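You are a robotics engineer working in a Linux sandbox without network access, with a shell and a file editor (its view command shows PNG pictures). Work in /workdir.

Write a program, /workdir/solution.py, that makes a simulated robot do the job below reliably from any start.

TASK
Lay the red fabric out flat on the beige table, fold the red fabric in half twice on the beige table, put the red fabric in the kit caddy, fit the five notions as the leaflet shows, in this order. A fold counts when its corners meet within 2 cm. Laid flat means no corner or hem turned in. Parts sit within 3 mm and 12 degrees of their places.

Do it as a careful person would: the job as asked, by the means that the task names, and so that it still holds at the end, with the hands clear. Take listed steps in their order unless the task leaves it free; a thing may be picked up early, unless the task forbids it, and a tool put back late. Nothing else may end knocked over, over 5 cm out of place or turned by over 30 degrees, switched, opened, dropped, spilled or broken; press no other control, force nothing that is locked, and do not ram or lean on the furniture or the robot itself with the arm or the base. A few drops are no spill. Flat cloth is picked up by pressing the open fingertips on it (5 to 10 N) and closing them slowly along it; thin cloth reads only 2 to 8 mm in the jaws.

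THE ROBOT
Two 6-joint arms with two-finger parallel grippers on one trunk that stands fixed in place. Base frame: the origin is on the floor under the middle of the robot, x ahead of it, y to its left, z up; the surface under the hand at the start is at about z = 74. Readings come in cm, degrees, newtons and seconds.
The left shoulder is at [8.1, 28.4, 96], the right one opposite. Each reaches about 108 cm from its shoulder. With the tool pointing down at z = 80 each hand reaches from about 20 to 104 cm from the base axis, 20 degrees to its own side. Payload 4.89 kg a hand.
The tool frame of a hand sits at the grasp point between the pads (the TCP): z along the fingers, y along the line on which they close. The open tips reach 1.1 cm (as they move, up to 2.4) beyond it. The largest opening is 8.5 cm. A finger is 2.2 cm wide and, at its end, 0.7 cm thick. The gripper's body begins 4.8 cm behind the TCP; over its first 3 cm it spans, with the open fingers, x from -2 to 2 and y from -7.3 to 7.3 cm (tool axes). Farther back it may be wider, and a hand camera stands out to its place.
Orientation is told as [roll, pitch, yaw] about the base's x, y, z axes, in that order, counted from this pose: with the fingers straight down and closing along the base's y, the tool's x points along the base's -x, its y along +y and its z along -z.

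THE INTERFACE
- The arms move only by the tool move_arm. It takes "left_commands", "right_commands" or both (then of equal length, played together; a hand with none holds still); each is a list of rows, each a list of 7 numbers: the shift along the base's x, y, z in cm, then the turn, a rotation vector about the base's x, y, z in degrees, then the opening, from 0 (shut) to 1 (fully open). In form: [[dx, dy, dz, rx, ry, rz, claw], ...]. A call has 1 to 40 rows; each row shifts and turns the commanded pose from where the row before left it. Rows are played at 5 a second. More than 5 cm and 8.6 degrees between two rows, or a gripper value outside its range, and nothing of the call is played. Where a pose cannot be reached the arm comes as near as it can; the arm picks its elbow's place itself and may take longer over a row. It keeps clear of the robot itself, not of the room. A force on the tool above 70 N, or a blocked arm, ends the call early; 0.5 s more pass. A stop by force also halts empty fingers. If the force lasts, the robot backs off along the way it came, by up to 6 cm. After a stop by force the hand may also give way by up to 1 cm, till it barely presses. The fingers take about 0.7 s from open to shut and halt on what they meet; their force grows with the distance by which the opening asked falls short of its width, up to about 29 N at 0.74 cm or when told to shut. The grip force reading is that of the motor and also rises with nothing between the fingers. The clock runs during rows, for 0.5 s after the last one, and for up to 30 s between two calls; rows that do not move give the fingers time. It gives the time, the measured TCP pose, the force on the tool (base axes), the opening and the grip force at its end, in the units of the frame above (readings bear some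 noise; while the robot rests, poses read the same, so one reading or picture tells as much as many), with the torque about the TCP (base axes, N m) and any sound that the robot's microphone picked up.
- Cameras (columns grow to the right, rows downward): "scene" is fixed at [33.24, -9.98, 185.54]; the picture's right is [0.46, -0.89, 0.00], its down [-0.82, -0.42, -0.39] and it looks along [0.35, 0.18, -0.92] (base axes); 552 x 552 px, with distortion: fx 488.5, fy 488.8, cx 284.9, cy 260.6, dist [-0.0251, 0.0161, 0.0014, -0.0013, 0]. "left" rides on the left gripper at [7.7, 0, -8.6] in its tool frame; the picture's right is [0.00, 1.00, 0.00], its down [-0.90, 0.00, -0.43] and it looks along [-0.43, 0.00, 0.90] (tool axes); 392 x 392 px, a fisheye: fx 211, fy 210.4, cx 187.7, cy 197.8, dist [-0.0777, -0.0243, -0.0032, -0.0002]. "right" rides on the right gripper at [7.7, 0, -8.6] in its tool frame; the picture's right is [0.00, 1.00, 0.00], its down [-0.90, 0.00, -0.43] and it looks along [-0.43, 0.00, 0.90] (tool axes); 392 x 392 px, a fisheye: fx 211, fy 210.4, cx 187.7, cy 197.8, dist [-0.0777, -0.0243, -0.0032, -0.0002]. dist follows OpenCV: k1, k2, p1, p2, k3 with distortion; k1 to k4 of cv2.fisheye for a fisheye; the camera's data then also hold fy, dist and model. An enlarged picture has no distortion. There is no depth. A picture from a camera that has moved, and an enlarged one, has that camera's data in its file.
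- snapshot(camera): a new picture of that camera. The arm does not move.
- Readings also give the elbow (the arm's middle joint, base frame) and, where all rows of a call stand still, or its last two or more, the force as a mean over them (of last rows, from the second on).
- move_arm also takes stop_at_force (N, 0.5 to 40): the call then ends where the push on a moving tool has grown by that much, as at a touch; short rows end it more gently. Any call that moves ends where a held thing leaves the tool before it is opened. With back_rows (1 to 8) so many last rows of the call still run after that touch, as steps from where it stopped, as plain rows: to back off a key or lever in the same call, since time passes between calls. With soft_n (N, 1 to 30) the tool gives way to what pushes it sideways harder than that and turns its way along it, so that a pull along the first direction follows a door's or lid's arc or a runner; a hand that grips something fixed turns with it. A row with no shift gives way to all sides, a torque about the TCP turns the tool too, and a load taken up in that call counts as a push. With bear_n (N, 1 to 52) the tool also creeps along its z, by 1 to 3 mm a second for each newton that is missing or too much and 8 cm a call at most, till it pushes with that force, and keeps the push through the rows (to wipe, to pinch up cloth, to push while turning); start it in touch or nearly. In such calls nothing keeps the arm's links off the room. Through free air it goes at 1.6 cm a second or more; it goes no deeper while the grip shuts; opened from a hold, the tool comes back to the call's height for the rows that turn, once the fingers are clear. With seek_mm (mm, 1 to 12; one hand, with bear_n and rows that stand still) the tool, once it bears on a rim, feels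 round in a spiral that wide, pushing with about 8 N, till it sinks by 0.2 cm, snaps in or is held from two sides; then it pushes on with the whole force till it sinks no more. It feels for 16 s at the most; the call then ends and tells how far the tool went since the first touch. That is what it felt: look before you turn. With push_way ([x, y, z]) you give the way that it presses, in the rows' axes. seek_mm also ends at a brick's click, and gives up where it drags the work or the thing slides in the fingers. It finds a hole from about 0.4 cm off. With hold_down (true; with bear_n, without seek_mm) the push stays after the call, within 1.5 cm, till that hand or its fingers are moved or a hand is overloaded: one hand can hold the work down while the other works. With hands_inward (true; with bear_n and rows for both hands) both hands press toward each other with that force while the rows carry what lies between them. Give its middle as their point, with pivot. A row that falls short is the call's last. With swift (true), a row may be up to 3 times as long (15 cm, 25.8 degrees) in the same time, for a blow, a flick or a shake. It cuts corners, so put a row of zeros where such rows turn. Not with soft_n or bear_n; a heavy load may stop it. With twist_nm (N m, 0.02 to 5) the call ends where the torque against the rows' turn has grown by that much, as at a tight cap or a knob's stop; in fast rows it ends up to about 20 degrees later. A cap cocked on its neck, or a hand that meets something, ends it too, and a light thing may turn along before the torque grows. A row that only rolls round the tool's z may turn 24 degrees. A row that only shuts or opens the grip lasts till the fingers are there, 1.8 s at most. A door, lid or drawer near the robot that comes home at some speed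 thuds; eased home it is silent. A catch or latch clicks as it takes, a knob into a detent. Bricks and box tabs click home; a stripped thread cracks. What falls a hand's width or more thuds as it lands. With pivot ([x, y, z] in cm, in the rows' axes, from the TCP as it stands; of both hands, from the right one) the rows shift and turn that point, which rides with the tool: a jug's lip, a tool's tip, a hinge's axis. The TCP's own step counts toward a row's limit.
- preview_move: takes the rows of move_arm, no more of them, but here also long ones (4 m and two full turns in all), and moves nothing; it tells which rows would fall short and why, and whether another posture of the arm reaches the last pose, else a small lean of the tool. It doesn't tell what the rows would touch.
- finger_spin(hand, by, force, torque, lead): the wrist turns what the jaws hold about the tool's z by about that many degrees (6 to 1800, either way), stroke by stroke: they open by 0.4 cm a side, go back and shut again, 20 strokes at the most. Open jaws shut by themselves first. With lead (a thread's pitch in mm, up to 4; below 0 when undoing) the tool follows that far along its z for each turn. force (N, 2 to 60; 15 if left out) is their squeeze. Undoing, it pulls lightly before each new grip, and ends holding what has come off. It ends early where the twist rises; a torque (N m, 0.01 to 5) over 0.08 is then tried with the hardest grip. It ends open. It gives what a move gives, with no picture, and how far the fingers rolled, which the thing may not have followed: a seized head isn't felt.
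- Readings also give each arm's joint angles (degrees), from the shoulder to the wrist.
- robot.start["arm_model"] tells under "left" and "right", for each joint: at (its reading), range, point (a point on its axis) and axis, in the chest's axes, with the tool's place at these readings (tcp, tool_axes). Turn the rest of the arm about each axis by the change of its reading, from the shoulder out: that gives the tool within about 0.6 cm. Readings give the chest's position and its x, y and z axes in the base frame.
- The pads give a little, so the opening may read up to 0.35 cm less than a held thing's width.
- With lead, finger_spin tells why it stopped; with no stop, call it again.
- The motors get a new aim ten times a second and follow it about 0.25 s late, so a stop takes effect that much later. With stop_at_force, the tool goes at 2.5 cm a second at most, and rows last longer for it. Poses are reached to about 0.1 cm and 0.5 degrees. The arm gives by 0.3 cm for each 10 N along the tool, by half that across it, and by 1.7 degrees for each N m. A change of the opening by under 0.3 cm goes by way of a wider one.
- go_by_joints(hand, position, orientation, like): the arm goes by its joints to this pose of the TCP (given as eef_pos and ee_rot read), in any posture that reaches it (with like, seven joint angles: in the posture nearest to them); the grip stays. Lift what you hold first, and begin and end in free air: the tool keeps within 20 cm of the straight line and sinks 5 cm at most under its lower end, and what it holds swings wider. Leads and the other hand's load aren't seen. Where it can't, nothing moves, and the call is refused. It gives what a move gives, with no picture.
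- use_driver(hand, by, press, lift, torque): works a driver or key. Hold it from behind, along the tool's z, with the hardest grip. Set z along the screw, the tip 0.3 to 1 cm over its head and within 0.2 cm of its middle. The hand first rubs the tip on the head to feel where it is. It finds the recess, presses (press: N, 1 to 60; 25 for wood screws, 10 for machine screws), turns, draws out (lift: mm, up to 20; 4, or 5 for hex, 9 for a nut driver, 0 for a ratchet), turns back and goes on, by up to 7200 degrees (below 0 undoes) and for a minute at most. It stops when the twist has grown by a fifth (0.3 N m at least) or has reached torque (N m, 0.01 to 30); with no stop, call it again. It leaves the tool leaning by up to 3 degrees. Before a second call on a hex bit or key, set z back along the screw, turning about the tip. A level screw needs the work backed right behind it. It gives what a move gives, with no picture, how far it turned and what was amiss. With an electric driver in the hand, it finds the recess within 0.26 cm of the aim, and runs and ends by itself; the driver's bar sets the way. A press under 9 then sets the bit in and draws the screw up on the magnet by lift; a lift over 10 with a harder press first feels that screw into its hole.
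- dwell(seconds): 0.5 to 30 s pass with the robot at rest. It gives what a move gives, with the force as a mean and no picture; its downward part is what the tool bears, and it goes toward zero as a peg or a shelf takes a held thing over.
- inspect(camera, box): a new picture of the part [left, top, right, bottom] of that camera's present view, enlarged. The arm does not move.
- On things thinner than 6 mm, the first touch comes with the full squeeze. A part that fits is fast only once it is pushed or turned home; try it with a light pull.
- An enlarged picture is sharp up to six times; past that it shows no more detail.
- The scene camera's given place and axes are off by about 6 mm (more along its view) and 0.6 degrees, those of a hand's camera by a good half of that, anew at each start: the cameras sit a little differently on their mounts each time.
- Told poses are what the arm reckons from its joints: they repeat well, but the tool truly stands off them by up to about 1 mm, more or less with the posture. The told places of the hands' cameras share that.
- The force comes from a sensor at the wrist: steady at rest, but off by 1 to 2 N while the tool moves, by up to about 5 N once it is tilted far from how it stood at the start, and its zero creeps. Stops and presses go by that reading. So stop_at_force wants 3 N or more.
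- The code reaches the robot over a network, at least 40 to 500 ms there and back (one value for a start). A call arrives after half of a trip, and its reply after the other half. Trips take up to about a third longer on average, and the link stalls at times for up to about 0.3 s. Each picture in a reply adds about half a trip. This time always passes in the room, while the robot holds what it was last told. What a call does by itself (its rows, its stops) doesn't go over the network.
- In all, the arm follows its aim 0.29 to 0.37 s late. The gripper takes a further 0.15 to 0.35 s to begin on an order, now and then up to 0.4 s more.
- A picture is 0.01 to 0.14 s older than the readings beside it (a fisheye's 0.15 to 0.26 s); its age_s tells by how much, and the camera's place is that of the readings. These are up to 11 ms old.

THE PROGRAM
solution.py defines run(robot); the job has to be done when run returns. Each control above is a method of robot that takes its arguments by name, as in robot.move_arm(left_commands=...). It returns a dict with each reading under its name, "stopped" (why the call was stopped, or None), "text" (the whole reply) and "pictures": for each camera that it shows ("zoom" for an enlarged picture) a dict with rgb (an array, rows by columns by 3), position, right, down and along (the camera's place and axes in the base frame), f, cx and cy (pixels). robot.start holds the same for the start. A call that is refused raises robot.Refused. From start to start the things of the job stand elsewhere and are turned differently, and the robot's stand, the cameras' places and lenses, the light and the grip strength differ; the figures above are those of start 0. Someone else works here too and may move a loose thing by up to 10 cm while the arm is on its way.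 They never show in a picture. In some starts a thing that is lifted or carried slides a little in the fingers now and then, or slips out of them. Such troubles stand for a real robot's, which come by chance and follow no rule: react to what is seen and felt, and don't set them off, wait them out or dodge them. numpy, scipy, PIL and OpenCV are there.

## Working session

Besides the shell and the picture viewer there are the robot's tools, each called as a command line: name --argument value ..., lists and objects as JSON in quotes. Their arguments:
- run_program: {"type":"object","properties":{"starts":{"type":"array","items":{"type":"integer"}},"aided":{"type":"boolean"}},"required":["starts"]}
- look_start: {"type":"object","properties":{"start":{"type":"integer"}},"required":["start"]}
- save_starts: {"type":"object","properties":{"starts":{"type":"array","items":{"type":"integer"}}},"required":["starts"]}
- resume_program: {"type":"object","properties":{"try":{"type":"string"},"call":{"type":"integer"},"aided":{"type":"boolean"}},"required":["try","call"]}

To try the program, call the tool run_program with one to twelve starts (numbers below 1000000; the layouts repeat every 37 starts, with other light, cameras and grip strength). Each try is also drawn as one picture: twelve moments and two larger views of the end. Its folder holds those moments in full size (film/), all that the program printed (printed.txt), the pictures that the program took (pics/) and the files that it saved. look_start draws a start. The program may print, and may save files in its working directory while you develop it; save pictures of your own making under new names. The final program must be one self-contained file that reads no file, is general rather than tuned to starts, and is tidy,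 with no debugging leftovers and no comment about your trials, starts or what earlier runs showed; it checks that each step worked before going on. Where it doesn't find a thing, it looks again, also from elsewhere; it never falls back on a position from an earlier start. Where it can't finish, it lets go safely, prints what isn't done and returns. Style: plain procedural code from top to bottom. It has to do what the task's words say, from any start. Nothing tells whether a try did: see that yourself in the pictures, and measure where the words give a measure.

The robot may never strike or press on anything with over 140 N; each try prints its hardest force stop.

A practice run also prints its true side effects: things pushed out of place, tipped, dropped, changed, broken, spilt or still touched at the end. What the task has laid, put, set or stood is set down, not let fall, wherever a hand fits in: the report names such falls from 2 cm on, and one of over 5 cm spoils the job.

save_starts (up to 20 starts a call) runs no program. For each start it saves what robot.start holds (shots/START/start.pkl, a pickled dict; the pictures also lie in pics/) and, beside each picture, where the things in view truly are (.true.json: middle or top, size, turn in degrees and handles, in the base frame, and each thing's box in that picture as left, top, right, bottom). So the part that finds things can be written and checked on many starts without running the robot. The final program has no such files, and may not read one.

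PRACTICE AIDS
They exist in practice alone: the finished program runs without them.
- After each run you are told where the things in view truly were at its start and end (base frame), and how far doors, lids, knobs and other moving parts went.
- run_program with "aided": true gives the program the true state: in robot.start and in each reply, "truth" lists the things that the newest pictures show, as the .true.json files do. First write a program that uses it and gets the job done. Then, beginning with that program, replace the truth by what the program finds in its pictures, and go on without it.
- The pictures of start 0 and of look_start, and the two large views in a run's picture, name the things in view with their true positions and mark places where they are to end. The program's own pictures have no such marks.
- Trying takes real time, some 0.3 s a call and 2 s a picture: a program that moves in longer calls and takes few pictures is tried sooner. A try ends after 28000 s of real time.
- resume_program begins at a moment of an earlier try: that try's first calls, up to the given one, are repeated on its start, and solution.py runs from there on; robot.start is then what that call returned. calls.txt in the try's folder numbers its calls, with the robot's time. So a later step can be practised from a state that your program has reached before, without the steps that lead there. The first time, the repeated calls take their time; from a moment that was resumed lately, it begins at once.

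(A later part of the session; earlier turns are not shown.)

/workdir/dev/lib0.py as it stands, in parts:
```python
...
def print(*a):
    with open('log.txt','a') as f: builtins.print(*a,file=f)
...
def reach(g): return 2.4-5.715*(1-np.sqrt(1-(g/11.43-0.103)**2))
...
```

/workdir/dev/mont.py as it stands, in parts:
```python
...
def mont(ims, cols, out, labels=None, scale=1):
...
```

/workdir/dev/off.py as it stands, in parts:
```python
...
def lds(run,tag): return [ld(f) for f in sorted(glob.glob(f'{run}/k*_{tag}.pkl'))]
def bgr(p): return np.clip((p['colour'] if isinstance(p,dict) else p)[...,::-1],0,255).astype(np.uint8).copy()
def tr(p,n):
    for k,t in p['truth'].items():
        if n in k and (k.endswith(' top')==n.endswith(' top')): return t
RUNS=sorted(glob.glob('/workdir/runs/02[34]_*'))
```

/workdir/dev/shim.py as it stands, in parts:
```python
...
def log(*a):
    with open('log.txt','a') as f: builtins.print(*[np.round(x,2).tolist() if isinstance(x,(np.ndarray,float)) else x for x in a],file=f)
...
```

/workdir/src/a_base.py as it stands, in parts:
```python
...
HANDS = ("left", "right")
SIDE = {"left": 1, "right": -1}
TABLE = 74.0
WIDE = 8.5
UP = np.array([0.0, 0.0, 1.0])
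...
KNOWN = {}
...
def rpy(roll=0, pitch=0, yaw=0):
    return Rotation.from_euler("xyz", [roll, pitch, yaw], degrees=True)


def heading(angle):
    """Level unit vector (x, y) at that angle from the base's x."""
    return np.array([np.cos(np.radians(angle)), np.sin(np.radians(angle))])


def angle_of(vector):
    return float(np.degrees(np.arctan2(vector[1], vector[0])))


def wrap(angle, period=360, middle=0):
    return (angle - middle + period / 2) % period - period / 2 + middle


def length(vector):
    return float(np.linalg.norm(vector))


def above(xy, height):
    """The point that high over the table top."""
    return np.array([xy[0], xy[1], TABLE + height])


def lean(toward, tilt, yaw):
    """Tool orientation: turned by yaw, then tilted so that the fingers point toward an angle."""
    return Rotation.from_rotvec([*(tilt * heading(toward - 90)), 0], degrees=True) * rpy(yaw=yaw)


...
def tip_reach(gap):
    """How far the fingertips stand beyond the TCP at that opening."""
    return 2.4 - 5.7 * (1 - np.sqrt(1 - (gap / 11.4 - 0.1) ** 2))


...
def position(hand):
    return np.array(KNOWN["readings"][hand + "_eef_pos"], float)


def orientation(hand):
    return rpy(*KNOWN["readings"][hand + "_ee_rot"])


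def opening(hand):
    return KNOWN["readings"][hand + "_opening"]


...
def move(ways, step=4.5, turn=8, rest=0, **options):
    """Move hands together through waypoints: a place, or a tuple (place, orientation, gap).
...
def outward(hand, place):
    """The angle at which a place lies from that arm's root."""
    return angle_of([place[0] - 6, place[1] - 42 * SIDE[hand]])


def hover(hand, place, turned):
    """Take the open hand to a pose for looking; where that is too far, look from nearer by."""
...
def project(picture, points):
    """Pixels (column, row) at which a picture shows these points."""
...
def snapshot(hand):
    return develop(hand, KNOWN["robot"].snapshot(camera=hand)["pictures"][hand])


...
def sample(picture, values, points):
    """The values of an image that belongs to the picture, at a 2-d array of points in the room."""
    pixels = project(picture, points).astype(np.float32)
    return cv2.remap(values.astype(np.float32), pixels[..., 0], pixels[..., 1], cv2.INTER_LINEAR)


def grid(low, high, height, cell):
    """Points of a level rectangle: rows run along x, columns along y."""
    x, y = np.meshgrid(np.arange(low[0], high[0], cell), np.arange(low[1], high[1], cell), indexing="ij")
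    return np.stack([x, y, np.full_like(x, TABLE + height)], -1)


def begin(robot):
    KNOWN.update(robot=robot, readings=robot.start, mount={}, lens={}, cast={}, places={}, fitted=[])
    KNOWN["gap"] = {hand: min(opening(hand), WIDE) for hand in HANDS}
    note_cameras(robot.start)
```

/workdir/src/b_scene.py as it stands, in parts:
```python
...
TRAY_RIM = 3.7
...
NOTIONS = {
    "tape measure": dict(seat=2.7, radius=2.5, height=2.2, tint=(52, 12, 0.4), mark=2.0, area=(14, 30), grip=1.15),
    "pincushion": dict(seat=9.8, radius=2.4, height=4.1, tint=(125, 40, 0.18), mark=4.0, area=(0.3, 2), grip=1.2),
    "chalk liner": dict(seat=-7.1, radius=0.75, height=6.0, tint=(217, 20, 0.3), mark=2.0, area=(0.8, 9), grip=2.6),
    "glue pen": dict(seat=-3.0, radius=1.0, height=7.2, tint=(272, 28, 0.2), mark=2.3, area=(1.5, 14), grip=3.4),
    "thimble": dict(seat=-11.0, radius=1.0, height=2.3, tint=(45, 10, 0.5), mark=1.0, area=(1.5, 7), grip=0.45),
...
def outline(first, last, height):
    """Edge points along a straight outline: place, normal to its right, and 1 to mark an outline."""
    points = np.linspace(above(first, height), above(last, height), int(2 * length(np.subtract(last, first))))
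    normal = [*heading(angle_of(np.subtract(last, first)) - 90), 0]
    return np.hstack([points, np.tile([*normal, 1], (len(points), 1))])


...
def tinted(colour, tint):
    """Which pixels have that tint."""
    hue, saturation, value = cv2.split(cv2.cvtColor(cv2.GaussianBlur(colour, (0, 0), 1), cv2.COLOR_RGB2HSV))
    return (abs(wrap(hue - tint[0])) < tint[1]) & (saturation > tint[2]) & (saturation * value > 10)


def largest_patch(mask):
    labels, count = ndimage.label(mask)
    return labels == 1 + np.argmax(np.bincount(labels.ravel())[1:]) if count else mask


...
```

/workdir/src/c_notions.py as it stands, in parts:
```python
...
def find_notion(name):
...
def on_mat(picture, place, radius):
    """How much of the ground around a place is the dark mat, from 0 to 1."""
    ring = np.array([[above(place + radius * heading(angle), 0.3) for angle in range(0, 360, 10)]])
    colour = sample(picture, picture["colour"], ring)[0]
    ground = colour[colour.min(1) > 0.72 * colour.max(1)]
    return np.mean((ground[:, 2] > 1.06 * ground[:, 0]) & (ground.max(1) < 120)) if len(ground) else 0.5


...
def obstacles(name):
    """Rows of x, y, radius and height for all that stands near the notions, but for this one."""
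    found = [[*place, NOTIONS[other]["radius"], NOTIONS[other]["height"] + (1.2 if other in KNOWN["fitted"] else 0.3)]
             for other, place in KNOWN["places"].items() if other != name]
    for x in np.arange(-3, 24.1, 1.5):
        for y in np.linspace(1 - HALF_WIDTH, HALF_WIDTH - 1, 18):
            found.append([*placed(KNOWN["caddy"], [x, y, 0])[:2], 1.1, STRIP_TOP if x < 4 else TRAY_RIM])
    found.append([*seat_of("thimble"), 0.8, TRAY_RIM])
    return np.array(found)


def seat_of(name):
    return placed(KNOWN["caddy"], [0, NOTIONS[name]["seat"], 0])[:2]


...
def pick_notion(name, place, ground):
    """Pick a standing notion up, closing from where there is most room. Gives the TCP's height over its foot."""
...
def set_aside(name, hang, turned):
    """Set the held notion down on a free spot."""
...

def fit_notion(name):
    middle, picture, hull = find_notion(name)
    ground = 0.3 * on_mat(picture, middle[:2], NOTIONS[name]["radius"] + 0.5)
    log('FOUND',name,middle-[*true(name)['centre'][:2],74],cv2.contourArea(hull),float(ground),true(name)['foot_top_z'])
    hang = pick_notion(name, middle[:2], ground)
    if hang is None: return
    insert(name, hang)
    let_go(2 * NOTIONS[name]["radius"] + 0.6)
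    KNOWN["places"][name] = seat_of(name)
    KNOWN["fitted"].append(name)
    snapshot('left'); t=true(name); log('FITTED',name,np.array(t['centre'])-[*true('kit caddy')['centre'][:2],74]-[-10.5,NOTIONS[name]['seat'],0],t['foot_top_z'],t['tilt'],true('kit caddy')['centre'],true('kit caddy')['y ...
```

```bash
cd /workdir && cat dev/shim.py dev/e.py dev/off.py dev/b.sh dev/last.sh dev/mont.py; cat dev/lib0.py
```

```text
# ---- development shim
import time, pickle, builtins
DBG={'truth':{}, 't0':time.time(),'n':0,'pics':[]}
def log(*a):
    with open('log.txt','a') as f: builtins.print(*[np.round(x,2).tolist() if isinstance(x,(np.ndarray,float)) else x for x in a],file=f)
class Spy:
    def __init__(s,r): s.r=r; s.start=r.start; s.Refused=r.Refused; s.note(r.start)
    def note(s,r):
        for t in r.get('truth') or []: DBG['truth'][t['name']+('' if 'centre' in t else ' top')]=t
    def __getattr__(s,n):
        def call(**k):
            r=getattr(s.r,n)(**k); s.note(r); DBG['n']+=1
            if n=='move_arm':
                ex=[l[:150] for l in r['text'].split('\n') if not l.startswith(('left_','right_','chest','time_s','left joints','right joints'))]
                log('  #%d t=%.0f'%(DBG['n'],r['time_s']),*['%s%d %s %s F%s o%.2f'%(h[0],len(k[h+'_commands']),r[h+'_eef_pos'],r[h+'_ee_rot'],r[h+'_contact_force'],r[h+'_opening']) for h in HANDS if h+'_commands' in k],*ex)
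            if n=='preview_move' and 'fall short' in r['text']: log('  preview',r['text'][:170].replace('\n',' | '))
            for p in (r.get('pictures') or {}).values():
                p['truth']=dict(DBG['truth']); p['call']=DBG['n']; p['hand']=k.get('camera')
            return r
        return call
def true(n):
    for k,t in DBG['truth'].items():
        if n in k and (k.endswith(' top')==n.endswith(' top')): return t
def keep(tag,pic,**more):
    q={k:v for k,v in pic.items() if k!='colour'}; q.update(more,tag=tag,cast=KNOWN['cast'].get(pic.get('hand')),known={k:KNOWN.get(k) for k in('table','caddy')})
    pickle.dump(q,open('k%03d_%s.pkl'%(pic.get('call',0),tag),'wb')); return pic
def cloth_truth(tag=''):
    t=true('red fabric')
    if t:
        C=np.array(t['own_corners']); log('TRUE',tag,t['own_corners'],' '.join('%d%d:%.1f'%(i,j,np.linalg.norm(C[i]-C[j])) for i,j in((3,0),(2,1),(3,2),(0,1),(3,1),(0,2))),t['lies_open'],t['top_z'])
        return C

def run(robot):
    import traceback
    try:
        begin(Spy(robot)); experiment(KNOWN['robot'])
    except Exception: log(traceback.format_exc()); builtins.print('EXC')
    log('real',time.time()-DBG['t0'])
def experiment(robot):
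    find_caddy(True); log('CADDY',KNOWN['caddy']-[*true('kit caddy')['centre'][:2],0],KNOWN['mount']['left']); KNOWN['mat']=KNOWN['caddy'][1]
    find_table(); log('TABLE',KNOWN['table']-true('kit caddy')['centre'][:2],KNOWN['mount']['right'])
    survey_notions(); log('SURVEY',*[KNOWN['places'].get(n,np.zeros(2))-true(n)['centre'][:2] for n in NOTIONS])
    for n in NOTIONS: fit_notion(n)
    hover('left',placed(KNOWN['caddy'],above((-3,0),22)),rpy()); close_up('left',placed(KNOWN['caddy'],above((0,0),3)),(4,13,2))
import sys,glob,pickle,os
sys.path.insert(0,'/workdir/dev')
from mont import mont
for f in sorted(glob.glob('/workdir/src/*.py')): exec(compile(open(f).read(),f,'exec'))
np.set_printoptions(precision=2,suppress=True,linewidth=200)
def ld(f):
    p=pickle.load(open(f,'rb')); p['colour']=(p['rgb']/p['cast']).astype(np.float32); p['file']=f; return p
def lds(run,tag): return [ld(f) for f in sorted(glob.glob(f'{run}/k*_{tag}.pkl'))]
def bgr(p): return np.clip((p['colour'] if isinstance(p,dict) else p)[...,::-1],0,255).astype(np.uint8).copy()
def tr(p,n):
    for k,t in p['truth'].items():
        if n in k and (k.endswith(' top')==n.endswith(' top')): return t
RUNS=sorted(glob.glob('/workdir/runs/02[34]_*'))
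cd /workdir; cat src/*.py dev/shim.py dev/e.py > solution.py; python3 -m py_compile solution.py
#!/bin/bash
# usage: last.sh cols scale pattern [run]
cd /workdir; R=${4:-$(ls -d runs/* | tail -1)}; date; echo $R
python3 dev/mont.py v/a.png $1 $2 $(ls $R/pics/*.png | grep -E "$3")
import sys, cv2, numpy as np
def mont(ims, cols, out, labels=None, scale=1):
    ims=[cv2.resize(i,None,fx=scale,fy=scale,interpolation=cv2.INTER_AREA if scale<1 else cv2.INTER_CUBIC) if scale!=1 else i.copy() for i in ims]
    h=max(i.shape[0] for i in ims); w=max(i.shape[1] for i in ims)
    rows=(len(ims)+cols-1)//cols
    M=np.zeros((rows*h,cols*w,3),np.uint8)
    for k,i in enumerate(ims):
        if i.ndim==2: i=cv2.cvtColor(i,cv2.COLOR_GRAY2BGR)
        if labels: cv2.putText(i,str(labels[k]),(4,16),0,0.5,(0,255,0),1,cv2.LINE_AA)
        M[k//cols*h:k//cols*h+i.shape[0],k%cols*w:k%cols*w+i.shape[1]]=i
    cv2.imwrite(out,M)
if __name__=='__main__':
    out,cols,scale=sys.argv[1],int(sys.argv[2]),float(sys.argv[3])
    fs=sys.argv[4:]
    mont([cv2.imread(f) for f in fs],cols,out,[ '/'.join(f.replace('/pics','').split('/')[-2:]) for f in fs],scale)
import time, pickle
import cv2
import numpy as np
from scipy.spatial.transform import Rotation as Rot
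HANDS=('left','right')
S={}
DOWN=np.diag([-1.,1.,-1.])
def begin(robot):
    S.update(robot=robot,read=robot.start,claw={h:(1.0 if robot.start[h+'_opening']>8 else 0.0 if robot.start[h+'_opening']<1.5 else robot.start[h+'_opening']/8.5) for h in HANDS},truth=robot.start.get('truth'),t0=time.time())
def pos(h): return np.array(S['read'][h+'_eef_pos'],float)
def rot(h): return Rot.from_euler('xyz',S['read'][h+'_ee_rot'],degrees=True)
def rpy(r=0,p=0,y=0): return Rot.from_euler('xyz',[r,p,y],degrees=True)
def axes(z,y):
    z=np.array(z,float); z/=np.linalg.norm(z); y=np.array(y,float); y-=z*(y@z); y/=np.linalg.norm(y)
    return Rot.from_matrix(np.column_stack([np.cross(y,z),y,z])@DOWN)
def note(r):
    if r.get('truth'): S['truth']=r['truth']
def true(name):
    for t in S['truth']:
        if name in t['name'] and 'centre' in t: return t
def play(rows,**kw):
    t=time.time()
    r=S['robot'].move_arm(**{h+'_commands':[[float(v) for v in x] for x in rs] for h,rs in rows.items()},**kw)
    S['read']=r; note(r)
    for h,rs in rows.items(): S['claw'][h]=rs[-1][6]
    extra=[l for l in r['text'].split('\n') if not l.startswith(('left_','right_','chest','time_s','left joints','right joints'))]
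    print('t=%.1f real %.1f'%(r['time_s'],time.time()-t),*[(h[0],len(rows[h]),r[h+'_eef_pos'],r[h+'_ee_rot'],r[h+'_contact_force'],r[h+'_opening'],r[h+'_gripper_force']) for h in rows],extra or '')
    return r
def go(step=4.5,turn=8,**kw):
    goals={h:kw.pop(h) for h in HANDS if h in kw}
    D={}
    n=1
    for h,g in goals.items():
        p,R,c=(list(g)+[None]*3)[:3]
        d=np.zeros(3) if p is None else np.array(p,float)-pos(h)
        w=np.zeros(3) if R is None else (R*rot(h).inv()).as_rotvec(degrees=True)
        D[h]=(d,w,S['claw'][h] if c is None else c)
        n=max(n,int(np.ceil(np.linalg.norm(d)/step)),int(np.ceil(np.linalg.norm(w)/turn)))
    left=n
    while left>0:
        k=min(left,40); left-=k
        r=play({h:[[*(d/n),*(w/n),c]]*k for h,(d,w,c) in D.items()},**kw)
        if r['stopped']: break
    return r
def snap(c):
    r=S['robot'].snapshot(camera=c); note(r); return r['pictures'][c]
def zoom(c,box):
    r=S['robot'].inspect(camera=c,box=[int(b) for b in box]); note(r); return r['pictures']['zoom']
def project(pic,P):
    P=np.asarray(P,float); d=P-pic['position']
    x,y,z=d@pic['right'],d@pic['down'],d@pic['along']
    m=pic.get('model')
    if m=='fisheye':
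        r=np.hypot(x,y)+1e-9; th=np.arctan2(r,z); k=pic['dist']; t2=th*th
        s=th*(1+t2*(k[0]+t2*(k[1]+t2*(k[2]+t2*k[3]))))/r; a,b=x*s,y*s
    else:
        a,b=x/z,y/z
        if m=='radial':
            k1,k2,p1,p2,k3=pic['dist']; r2=a*a+b*b; s=1+r2*(k1+r2*(k2+r2*k3))
            a,b=a*s+2*p1*a*b+p2*(r2+2*a*a),b*s+p1*(r2+2*b*b)+2*p2*a*b
    return np.stack([pic['f']*a+pic['cx'],pic.get('fy',pic['f'])*b+pic['cy']],-1)
def cloth():
    t=true('red fabric')
    if t: print('   cloth',t['centre'],t['own_corners'],t['lies_open'],t['top_z'],{k:v for k,v in t.items() if k not in('name','centre','own_corners','lies_open','top_z','box','corners')})
    return t
def pinch(h,xy,yaw,gap=3.5,z0=79,force=7):
    c=gap/8.5
    go(**{h:([*xy,max(z0+6,0)],rpy(0,0,yaw),c)})
    go(**{h:([*xy,z0],rpy(0,0,yaw),c)})
    go(step=0.4,stop_at_force=4,**{h:([*xy,75.0],None,c)})
    play({h:[[0]*6+[c]]*3+[[0]*6+[v] for v in np.linspace(c,0,10)]+[[0]*7]*3},bear_n=force)
def zoom_at(c,P,rad):
    pic=dict(S.get('cam_'+c) or {})
    if not pic:
        pic=S['cam_'+c]=snap(c)
        if c!='scene':
            M=rot(c).as_matrix(); S['mount_'+c]=(M.T@(pic['position']-pos(c)),[M.T@pic[k] for k in('right','down','along')])
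        pic=dict(pic)
    if c!='scene':
        M=rot(c).as_matrix(); o,ax=S['mount_'+c]
        pic['position']=pos(c)+M@o
        for k,a in zip(('right','down','along'),ax): pic[k]=M@a
    P=np.array(P,float)
    uv=project(pic,P); r=np.arctan(rad/np.linalg.norm(P-pic['position']))*pic['f']
    n=pic['rgb'].shape[0]; r=min(r,n/2); uv=np.clip(uv,r,n-r)
    return zoom(c,[uv[0]-r,uv[1]-r,uv[0]+r,uv[1]+r])
def path(step=3.0,turn=8,**kw):
    ways={h:kw.pop(h) for h in HANDS if h in kw}
    cur={h:(pos(h),rot(h),S['claw'][h]) for h in ways}; rows={h:[] for h in ways}
    for i in range(len(next(iter(ways.values())))):
        D={}; n=1
        for h in ways:
            g=ways[h][i]
            if not isinstance(g,tuple): g=(g,)
            p,R,c=(list(g)+[None]*3)[:3]; p0,R0,c0=cur[h]
            p=p0 if p is None else np.array(p,float); R=R0 if R is None else R; c=c0 if c is None else c
            D[h]=(p-p0,(R*R0.inv()).as_rotvec(degrees=True),c); cur[h]=(p,R,c)
            n=max(n,int(np.ceil(np.linalg.norm(D[h][0])/step)),int(np.ceil(np.linalg.norm(D[h][1])/turn)))
        for h,(d,w,c) in D.items(): rows[h]+=[[*(d/n),*(w/n),c]]*n
    for k in range(0,len(rows[h]),40):
        r=play({h:v[k:k+40] for h,v in rows.items()},**kw)
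    return r
def ortho(pic,x0,x1,y0,y1,z=74.1,res=0.1):
    X,Y=np.meshgrid(np.arange(x0,x1,res),np.arange(y0,y1,res),indexing='ij')
    uv=project(pic,np.stack([X,Y,np.full_like(X,z)],-1)).astype(np.float32)
    return cv2.remap(pic['rgb'],uv[...,0],uv[...,1],cv2.INTER_CUBIC)
def pinch2(h,xy,yaw,gap=5,z0=77.2,force=7,mode='bear'):
    c=gap/8.5
    path(step=4.5,**{h:[([*xy,85],rpy(0,0,yaw),c),([*xy,z0],)]})
    go(step=0.3,stop_at_force=4,**{h:([*xy,75.0],None,c)})
    if mode=='bear':
        play({h:[[0]*6+[c]]+[[0,0,0.001,0,0,0,v] for v in np.linspace(c,0,9)[1:]]+[[0]*7]*3},bear_n=force)
    else:
        play({h:[[0,0,0.02,0,0,0,v] for v in np.linspace(c,0,9)[1:]]+[[0]*7]*3})
    if S['read'][h+'_gripper_force']<15: play({h:[[0]*7]*3})
import builtins
def print(*a):
    with open('log.txt','a') as f: builtins.print(*a,file=f)
def lean(a,t,yaw=None):
    a_=np.radians(a)
    return Rot.from_rotvec(np.radians(t)*np.array([np.sin(a_),-np.cos(a_),0]))*rpy(0,0,a if yaw is None else yaw)
_cloth=cloth
def cloth(tag=''):
    t=_cloth()
    if t:
        C=np.array(t['own_corners']); print('   D',tag,' '.join('%d%d:%.1f'%(i,j,np.linalg.norm(C[i]-C[j])) for i,j in((3,0),(2,1),(3,2),(0,1),(3,1),(0,2))),t['lies_open'])
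    return t
def shake(hands,v,n=2):
    v=np.array(v,float); R=lambda k:[*(k*v),0,0,0,0]
    play({h:[R(0.5)]+[R(-1),R(0),R(1),R(0)]*n+[R(-0.5)] for h in hands},swift=True)
def hem_pose(p,az,t,phi,s=1):
    """p: leading point of the pads; az: direction from hem into the cloth when gripped."""
    R=rpy(0,0,az)*lean(0,t,0)*Rot.from_rotvec([np.radians(phi),0,0])*rpy(0,0,90*s)
    steep=(rpy(0,0,az)*lean(0,t,0)).apply([0,0,-1])
    return np.array(p,float)-2.4*R.apply([0,0,-1])-1.1*abs(np.sin(np.radians(phi)))*steep,R
def reach(g): return 2.4-5.715*(1-np.sqrt(1-(g/11.43-0.103)**2))
def hem_pose(p,az,t,phi,s=1,gap=0):
    B=rpy(0,0,az)*lean(0,t,0)
    R=B*Rot.from_rotvec([np.radians(phi),0,0])*rpy(0,0,90*s)
    return np.array(p,float)-reach(gap)*R.apply([0,0,-1])+B.apply([gap/2,0,1.1*abs(np.sin(np.radians(phi)))]),R,gap/8.5
def scoop(G,gap=6):
    """G: hand -> (edge point, az, t, phi, s)"""
    def at(h,u,z,g):
        p,az,t,phi,s=G[h]
        return hem_pose([*(np.array(p[:2])+u*np.array([np.cos(np.radians(az)),np.sin(np.radians(az))])),74+z],az,t,phi,s,g)
    path(step=4,**{h:[pos(h)+[0,0,3],at(h,-4.5,3,gap)] for h in G})
    path(step=1.5,**{h:[at(h,-4.0,-2.6,gap),at(h,-0.8,-2.8,gap),at(h,-0.8,-2.8,gap),at(h,-0.8,-1.5,gap),at(h,-0.8,-0.5,gap),at(h,-0.5,0.7,gap)] for h in G})
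    for h in G: snap(h)
    gs=[*np.linspace(gap,0,9),0,0]
    play({h:[[*(at(h,0,0,gs[k])[0]-at(h,0,0,gs[max(k-1,0)])[0]),0,0,0,gs[k+1]/8.5] for k in range(10)] for h in G})
    for h in G: snap(h)
```

```bash
cd /workdir && grep -n -A8 "FOUND thimble" runs/025_start12/log.txt | cut -c1-220; echo; grep -n -A8 "FOUND pincushion" runs/025_start16/log.txt | cut -c1-220; cat runs/025_start12/printed.txt | head -30; ls runs; nproc; free -g
```

```text
89:FOUND thimble [0.06, 0.03, 0.9] 3.19 0.0 [74.0, 76.3]
90-  #138 t=228 l15 [52.58, 52.96, 79.42] [-0.1, -0.1, 90.3] F[-0.3, 0.2, 0.0] o3.17
91-  #139 t=230 l5 [52.68, 52.94, 77.15] [-0.1, -0.1, 90.3] F[-0.6, 0.7, 0.5] o3.17
92-  #140 t=231 l2 [52.67, 52.93, 76.85] [-0.1, -0.1, 89.8] F[0.3, 0.5, 0.2] o3.17
93-  #141 t=234 l5 [52.67, 52.9, 76.76] [-0.1, -0.1, 89.8] F[0.1, 0.2, 0.6] o0.00
94-  #142 t=236 l3 [52.67, 52.9, 76.76] [-0.1, -0.1, 89.8] F[-0.1, -0.1, 0.3] o3.20
95-  #143 t=238 l4 [52.65, 52.91, 79.83] [-0.1, -0.1, 89.8] F[-0.2, 0.6, -0.3] o3.20
96-  #144 t=240 l2 [52.61, 52.88, 85.92] [-0.1, -0.1, 89.8] F[0.0, 0.2, -0.3] o3.20
97-  #146 t=244 l14 [62.85, 29.94, 95.99] [0.2, 0.1, 0.0] F[0.2, 0.9, 0.0] o8.53

41:FOUND pincushion [-0.06, -0.03, 4.34] 0.85 0.29 [74.3, 78.4]
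42-  #84 t=120 l15 [65.72, 17.84, 80.05] [0.2, 0.0, 90.1] F[0.5, 0.4, 1.1] o6.03
43-  #85 t=122 l5 [65.77, 17.89, 77.89] [0.2, 0.0, 90.1] F[0.2, -0.2, 1.3] o6.03
44-  #86 t=123 l2 [65.69, 17.82, 77.55] [-0.2, -0.3, 90.1] F[0.2, 0.0, 0.6] o6.03
45-  #87 t=125 l2 [65.78, 17.91, 77.57] [0.2, 0.0, 90.1] F[0.0, -0.2, 0.8] o6.03
46-  #88 t=128 l5 [65.78, 17.91, 77.58] [-0.1, 0.3, 89.7] F[0.1, -0.2, 0.8] o0.00
47-  #89 t=130 l3 [65.78, 17.91, 77.58] [-0.1, 0.3, 89.7] F[0.0, 0.0, 1.0] o6.01
48-  #90 t=132 l4 [65.75, 17.9, 80.6] [-0.1, 0.3, 89.7] F[0.1, -0.1, 0.4] o6.01
49-  #91 t=133 l2 [65.75, 17.92, 86.03] [-0.1, 0.3, 89.7] F[0.4, 0.0, 0.8] o6.01
002_start0
003_start0
004_start0
005_start0
006_start0
007_start0
008_start0
009_start0
009_start1
009_start11
009_start9
010_start0
010_start1
010_start11
010_start12
010_start2
010_start9
011_start1
012_start1
013_start1
014_start1
015_start1
016_start1
017_start1
018_start1
019_start1
020_start1
021_start1
022_start0
022_start11
022_start12
022_start13
022_start16
022_start17
022_start19
022_start3
022_start5
022_start7
023_start16
024_start11
024_start12
024_start13
024_start17
024_start19
024_start3
024_start5
025_start12
025_start16
2
               total        used        free      shared  buff/cache   available
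Mem:               3           0           3           0           0           3
Swap:              0           0           0
```

```bash
cd /workdir && cat > dev/t1.py <<'EOF'
from off import *
ims=[];lab=[]
for r in RUNS:
    ps=lds(r,'heap')
    for p in ps[:1]:
        im=bgr(p); t=tr(p,'red fabric')
        for i,c in enumerate(t['own_corners']):
            u=project(p,c).astype(int); cv2.circle(im,tuple(u),4,(0,255,0),1); cv2.putText(im,str(i),tuple(u+5),0,0.5,(255,255,0),1)
        ims.append(im); lab.append(r.split('_')[-1]); print(r,len(ps),p['position'],p['f'],p.get('model'),p['rgb'].shape)
mont(ims[:12],4,'v/a.png',lab,scale=1)
EOF
cd /workdir && PYTHONPATH=dev python3 dev/t1.py
```

```text
Traceback (most recent call last):
  File "/workdir/dev/t1.py", line 1, in <module>
    from off import *
  File "/workdir/dev/off.py", line 3, in <module>
    from mont import mont
  File "/workdir/dev/mont.py", line 1, in <module>
    import sys, cv2, numpy as np
ModuleNotFoundError: No module named 'cv2'
```

View /workdir/v/a.png

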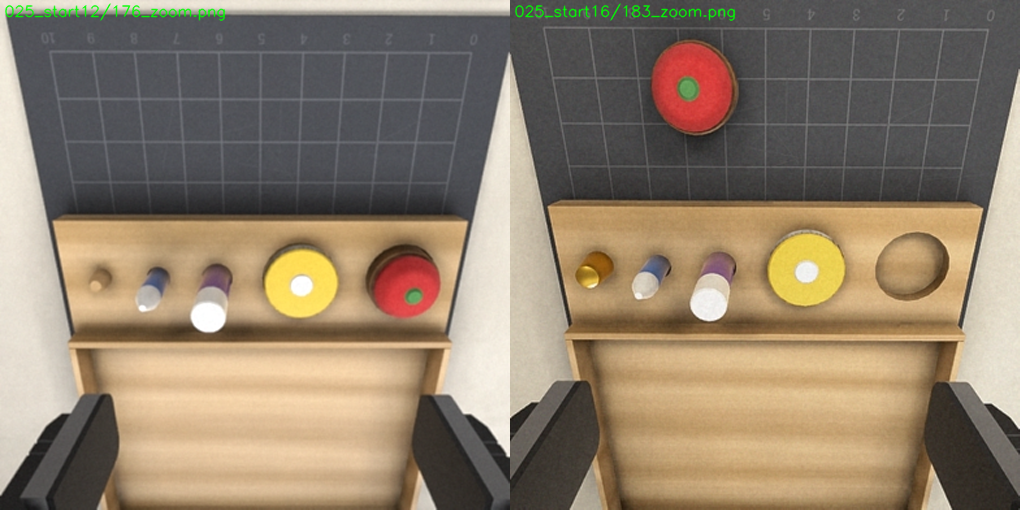

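```bash
cd /workdir && python3 dev/t1.py
```

```text
/workdir/runs/023_start16 1 [ 78.23 -27.09 112.17] 207.7 None (392, 392, 3)
/workdir/runs/024_start11 1 [ 68.23 -17.07 112.25] 204.8 None (392, 392, 3)
/workdir/runs/024_start12 1 [ 68.21 -22.06 111.99] 208.3 None (392, 392, 3)
/workdir/runs/024_start13 1 [ 58.26 -21.93 112.26] 206.2 None (392, 392, 3)
/workdir/runs/024_start17 1 [ 73.31 -26.98 112.26] 210.3 None (392, 392, 3)
/workdir/runs/024_start19 1 [ 63.34 -26.98 112.3 ] 215.8 None (392, 392, 3)
/workdir/runs/024_start3 1 [ 63.19 -27.04 112.3 ] 208.3 None (392, 392, 3)
/workdir/runs/024_start5 1 [ 73.25 -11.9  112.21] 206.2 None (392, 392, 3)
```

View /workdir/v/a.png

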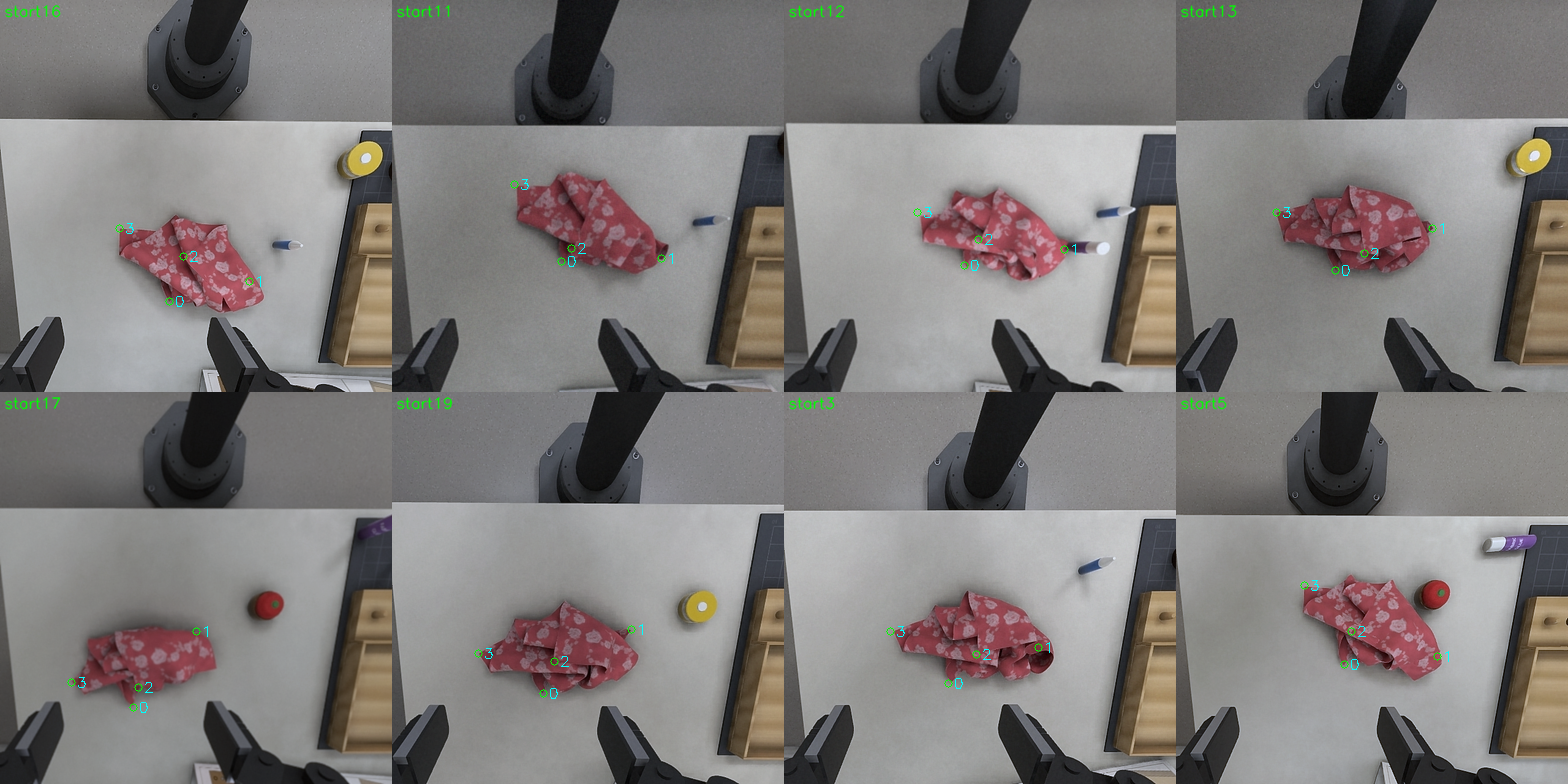

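```bash
cd /workdir && cat > src/d_spread.py <<'EOF'


# ---------------------------------------------------------------- seeing the fabric

LONG, SHORT = 45.0, 30.0
RED = (350, 22, 0.17)
LANE = 26.0  # from the table's right edge to the middle of the free part of its top


def on_table(x, y, height=0):
    """A point told from the table's front right corner."""
    return above(KNOWN["table"] + (x, y), height)


def other(hand):
    return HANDS[hand == "left"]


def stand_by(hand):
    """The way that takes a hand up and out of the other one's view."""
    return [above(position(hand), max(position(hand)[2] - TABLE, 16)),
            (on_table(12, LANE + 40 * SIDE[hand], 30), rpy(), WIDE)]


def fabric_outline(picture, low, high, height):
    """The fabric's outline within a rectangle, counterclockwise with a point each 0.25 cm; or None."""
    points = grid(low, high, height, 0.1)
    red = tinted(sample(picture, picture["colour"], points), RED)
    red = ndimage.binary_fill_holes(ndimage.binary_closing(ndimage.binary_opening(red, iterations=2), iterations=4))
    contours, _ = cv2.findContours(largest_patch(red).astype(np.uint8), cv2.RETR_EXTERNAL, cv2.CHAIN_APPROX_NONE)
    if not contours or cv2.contourArea(contours[0]) < 60 / 0.1 ** 2:
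        return None
    line = ndimage.gaussian_filter1d(points[0, 0, :2] + 0.1 * contours[0][:, 0, ::-1], 1.5, 0, mode="wrap")
    run = np.concatenate([[0], np.cumsum(np.linalg.norm(np.diff(line, axis=0), axis=1))])
    return np.column_stack([np.interp(np.arange(0, run[-1], 0.25), run, values) for values in line.T])


def look_at_fabric():
    """The fabric's outline, seen from over the table with both hands clear of it."""
    for hand, y in (("right", LANE - 2), ("left", LANE + 10), ("right", LANE - 15)):
        move({other(hand): stand_by(other(hand)), hand: stand_by(hand)[:1]})
        hover(hand, on_table(22, y, 30), rpy())
        found = fabric_outline(snapshot(hand), on_table(-8, -8), on_table(48, 66), 0.3)
        if found is not None:
            return found
    raise RuntimeError("the fabric wasn't found")


def area_of(line):
    return cv2.contourArea(line.astype(np.float32))


def tips_of(line):
    """Where an outline comes to a point: place, direction into the fabric and angle between the two edges."""
    def edges(near, far):
        ahead, behind = (np.roll(line, way * far, 0) - np.roll(line, way * near, 0) for way in (-1, 1))
        first, last = (np.degrees(np.arctan2(edge[:, 1], edge[:, 0])) for edge in (ahead, behind))
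        return first, (last - first) % 360

    _, bend = edges(0, 10)
    first, angle = edges(2, 16)
    sharpest = (bend == ndimage.minimum_filter1d(bend, 17, mode="wrap")) & (bend < 150)
    return [dict(place=line[index], inward=first[index] + angle[index] / 2, angle=angle[index])
            for index in np.flatnonzero(sharpest)]


def outermost_tip(line, hand):
    """The tip that stands out most on that hand's side, the sharper the better."""
    return max(tips_of(line), key=lambda tip: SIDE[hand] * tip["place"][1] - max(tip["angle"] - 95, 0) / 6)


def long_hem(line):
    """The two tips that most likely end one long hem, the left one first; or None."""
    def doubt(tip, far):
        aside = abs(abs(wrap(angle_of(far["place"] - tip["place"]) - tip["inward"])) - tip["angle"] / 2)
        return min(abs(tip["angle"] - 90) + aside, 35 if tip["angle"] < 100 else 99)

    tips = sorted(tips_of(line), key=lambda tip: -tip["place"][1])
    pairs = [(doubt(left, right) + doubt(right, left), index, left, right)
             for index, left in enumerate(tips) for right in tips[index + 1:]
             if -7 < length(left["place"] - right["place"]) - LONG < 1.5]
    best = min(pairs, key=lambda pair: pair[0], default=None)
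    return best[2:] if best and best[0] < 69 else None


def open_corners(line):
    """The four corners (near left, near right, far right, far left) if the fabric lies open; else None."""
    tips = [tip["place"] for tip in tips_of(line) if abs(tip["angle"] - 90) < 22]
    if area_of(line) < 0.85 * LONG * SHORT or len(tips) != 4:
        return None
    corners = np.roll(tips, -np.argmax(np.dot(tips, (-1, 1))), 0)
    sides = np.linalg.norm(corners - np.roll(corners, -1, 0), axis=1)
    return corners if np.all(abs(sides - (LONG, SHORT, LONG, SHORT)) < 4) else None


# ---------------------------------------------------------------- laying the fabric flat

def eased(hand, place, turned):
    """A waypoint whose tool leans outward just enough for the wrist to stay within the arm's reach."""
    for tilt in range(0, 61, 3):
        leaning = lean(outward(hand, place), tilt, 0) * turned
        if length(place + 24 * leaning.apply(UP) - (6, 42 * SIDE[hand], 94)) < 88:
            break
    return place, leaning


def touch_down(hand, place, yaw, gap):
    """Bring the fingertips down on the fabric till they press on it."""
    turned = rpy(yaw=yaw)
    move({hand: [stand_by(hand)[0], (above(place, 14), turned, gap), above(place, tip_reach(gap) + 0.9)]}, rest=1)
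    move({hand: [above(place, tip_reach(gap) - 0.8)]}, step=0.25, stop_at_force=4)


def holds_fabric(hand):
    return 0.06 < opening(hand) < 2


def pinch(hand, tip):
    """Pinch a tip of the fabric up from the table. Tells whether the jaws hold it."""
    gap = 4.0
    touch_down(hand, tip["place"] + 2 * heading(tip["inward"]), wrap(tip["inward"], 180, -90 * SIDE[hand]), gap)
    start = position(hand)
    move({hand: [(start + 0.16 * share * UP, None, gap * (1 - share)) for share in np.linspace(0, 1, 9)[1:]]}, rest=5)
    move({hand: [start + 3 * UP]}, step=1.5)
    return holds_fabric(hand)


def shake(hands, swing):
    """Shake the hanging fabric back and forth, so that its folds fall out."""
    rows = [[share * swing, 0, 0, 0, 0, 0, 0] for share in (0.5, -1, 0, 1, 0, -1, 0, 1, 0, -0.5, 0, 0, 0, 0)]
    KNOWN["readings"] = KNOWN["robot"].move_arm(swift=True, **{hand + "_commands": rows for hand in hands})


def release_fabric(hands):
    """Lower what the hands hold of the fabric to the table, open them and lift them off."""
    ways = {}
    for hand in hands:
        place = np.clip(position(hand), on_table(6, 0, 3.2), on_table(36, 2 * LANE, 3.2))
        ways[hand] = [eased(hand, place, orientation(hand)), (None, None, 4.0)]
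    move(ways, step=3, rest=4)
    move({hand: [position(hand) + (0, 1.5 * SIDE[hand], 2), position(hand) + (-2, 2 * SIDE[hand], 12)]
          for hand in hands}, step=2)


def trail(hand):
    """Let the fabric hang from one hand, then draw it aside so that its lowest tip trails on the table."""
    side = SIDE[hand]

    def waypoint(y, height):
        return eased(hand, on_table(15, LANE + side * y, height), lean(-25 * side, 0.6 * height, -90 * side))

    move({hand: [above(position(hand), 15), waypoint(3, 35), waypoint(0, 62)]})
    shake([hand], 10)
    move({hand: [waypoint(-12, 58), waypoint(-8, 50), waypoint(8, 36), waypoint(28, 26)]}, step=3)
    return holds_fabric(hand)


def take_two_tips(line, hand):
    """Take hold of a long hem's ends or, if none shows, of one tip and the corner that hangs lowest from it."""
    ends = long_hem(line)
    if ends:
        move({"right": stand_by("right")})
        return pinch("left", ends[0]) and pinch("right", ends[1])
    move({other(hand): stand_by(other(hand))})
    if not (pinch(hand, outermost_tip(line, hand)) and trail(hand)):
        return False
    for _ in range(3):
        hover(other(hand), on_table(19, LANE - 18 * SIDE[hand], 22), rpy())
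        line = fabric_outline(snapshot(other(hand)), on_table(0, 0), on_table(40, 2 * LANE + 4), 0.4)
        if line is not None and pinch(other(hand), outermost_tip(line, other(hand))):
            return True
    return False


def held_apart(span, x, height):
    """Waypoints of the two hands as they hold the fabric between them."""
    return {hand: eased(hand, on_table(x, LANE + side * span / 2, height), lean(-90 * side, 20, -110 * side))
            for hand, side in SIDE.items()}


def together(*waypoints):
    return {hand: [waypoint[hand] for waypoint in waypoints] for hand in waypoints[0]}


def lay_out():
    """Lift the fabric by two tips, draw it taut, shake it and pull it in over the table's front edge."""
    span = min(length(position("left") - position("right")), 48) - 3
    move({hand: [eased(hand, above(position(hand), 24), orientation(hand))] for hand in HANDS})
    move(together(held_apart(span, 10, 38)), rest=2)
    move(together(held_apart(54, 10, 38)), step=0.4, stop_at_force=3)
    span = length(position("left") - position("right")) - 1.5
    move(together(held_apart(span, 10, 38)))
    shake(HANDS, 8)
    log('SPAN', span + 1.5)
    if all(map(holds_fabric, HANDS)):
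        way = [(-3, 34), (-3, 18), (9, 6), (34, 3.2)]
        move(together(*[held_apart(span, x, height) for x, height in way]), step=2.5)
EOF
python3 - <<'EOF'
import re
s=open('/workdir/src/c_notions.py').read()
s=s[:s.index('def fit_notion')]
s+='''def take_notion(name):
    """Find a notion and pick it up. Gives the TCP's height over its foot."""
    for _ in range(6):
        middle, picture, hull = find_notion(name)
        ground = 0.3 * on_mat(picture, middle[:2], NOTIONS[name]["radius"] + 0.5)
        hang = pick_notion(name, middle[:2], ground)
        if hang:
            return hang
    raise RuntimeError(f"the {name} couldn't be picked up")


def clear_table():
    """Set aside the notions that stand where the fabric is to be spread."""
    for _ in range(10):
        name = min(KNOWN["places"], key=lambda name: KNOWN["places"][name][1] - NOTIONS[name]["radius"])
        if KNOWN["places"][name][1] - NOTIONS[name]["radius"] > KNOWN["mat"] - 16:
            return
        set_aside(name, take_notion(name), rpy(yaw=90))
'''
s=s.replace('''    found.append([*seat_of("thimble"), 0.8, TRAY_RIM])
''','''    found.append([*seat_of("thimble"), 0.8, TRAY_RIM])
    found += [[*place, 3.5, 3.5] for place in KNOWN["heap"]]
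''')
open('/workdir/src/c_notions.py','w').write(s)
s=open('/workdir/src/a_base.py').read()
s=s.replace('places={}, fitted=[])','places={}, fitted=[], heap=[])')
open('/workdir/src/a_base.py','w').write(s)
EOF
cat >> src/d_spread.py <<'EOF'


def heap_points(line):
    """Points that lie well inside the fabric's outline."""
    points = grid(line.min(0), line.max(0), 0, 1).reshape(-1, 3)[:, :2]
    return [point for point in points if cv2.pointPolygonTest(line.astype(np.float32), point.tolist(), True) > 3.5]
EOF
cat > dev/t1.py <<'EOF'
from off import *
ims=[];lab=[]
def draw(p,line,T,sc=8):
    pts=grid(T-8,T+(48,66),0.3,1/sc); im=bgr(sample(p,p['colour'],pts))
    px=lambda q:tuple(int(v) for v in ((np.array(q[:2])-(T-8))*sc)[::-1])
    if line is not None:
        cv2.polylines(im,[np.array([px(q) for q in line])],True,(0,255,255),1)
        for t in tips_of(line):
            cv2.line(im,px(t['place']),px(t['place']+2*heading(t['inward'])),(255,0,0),2); cv2.putText(im,'%d'%t['angle'],px(t['place']-3*heading(t['inward'])+(0.5,-1.5)),0,0.4,(255,0,0),1)
        e=long_hem(line)
        if e: cv2.line(im,px(e[0]['place']),px(e[1]['place']),(255,255,255),1)
    t=tr(p,'red fabric')
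    if t:
      for i,c in enumerate(t['own_corners']):
        cv2.circle(im,px(c),3,(0,255,0),1); cv2.putText(im,str(i),px(np.array(c[:2])+(1.5,0.7)),0,0.45,(0,255,0),1)
    return im
if __name__=='__main__':
  for r in RUNS:
    p=lds(r,'heap')[0]; T=np.array(tr(p,'kit caddy')['centre'][:2])-(27.6,74.85)
    line=fabric_outline(p,T-8,T+(48,66),0.3); print(r,area_of(line),cv2.contourArea(line.astype(np.float32),True),outermost_tip(line,'right'),tr(p,'red fabric')['own_corners'][3])
    ims.append(draw(p,line,T,6)); lab.append(r.split('_')[-1])
  mont(ims,4,'v/a.png',lab)
EOF
python3 dev/t1.py
```

```text
/workdir/runs/023_start16 290.0329945449221 290.0329945449221 {'place': array([ 76.07, -29.87]), 'inward': np.float64(42.90122416836068), 'angle': np.float64(88.34271039332798)} [75.9, -30.0, 74.1]
/workdir/runs/024_start11 282.83941294400097 282.83941294400097 {'place': array([ 58.39, -18.18]), 'inward': np.float64(46.04082913657994), 'angle': np.float64(87.92068082708028)} [58.1, -18.8, 74.1]
/workdir/runs/024_start12 252.34574406828233 252.34574406828233 {'place': array([ 64.37, -21.79]), 'inward': np.float64(53.46163090492719), 'angle': np.float64(86.95139279187653)} [63.4, -22.3, 74.1]
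/workdir/runs/024_start13 277.31544329662063 277.31544329662063 {'place': array([ 53.14, -27.75]), 'inward': np.float64(59.83377571266948), 'angle': np.float64(88.56493273481503)} [53.1, -27.8, 74.1]
/workdir/runs/024_start17 239.63879493896457 239.63879493896457 {'place': array([ 82.5 , -38.63]), 'inward': np.float64(96.41154571052488), 'angle': np.float64(84.19566592550595)} [82.9, -38.8, 74.1]
/workdir/runs/024_start19 270.4527617132426 270.4527617132426 {'place': array([ 67.53, -35.5 ]), 'inward': np.float64(76.44323833789588), 'angle': np.float64(86.87673830225401)} [67.7, -35.6, 74.1]
/workdir/runs/024_start3 290.4601635065296 290.4601635065296 {'place': array([ 63.07, -31.24]), 'inward': np.float64(69.69028047203612), 'angle': np.float64(84.22128669111018)} [63.0, -31.8, 74.1]
/workdir/runs/024_start5 270.34799936195657 270.34799936195657 {'place': array([ 65.11, -12.82]), 'inward': np.float64(41.91290979633534), 'angle': np.float64(89.53708278939988)} [64.8, -12.8, 74.1]
```

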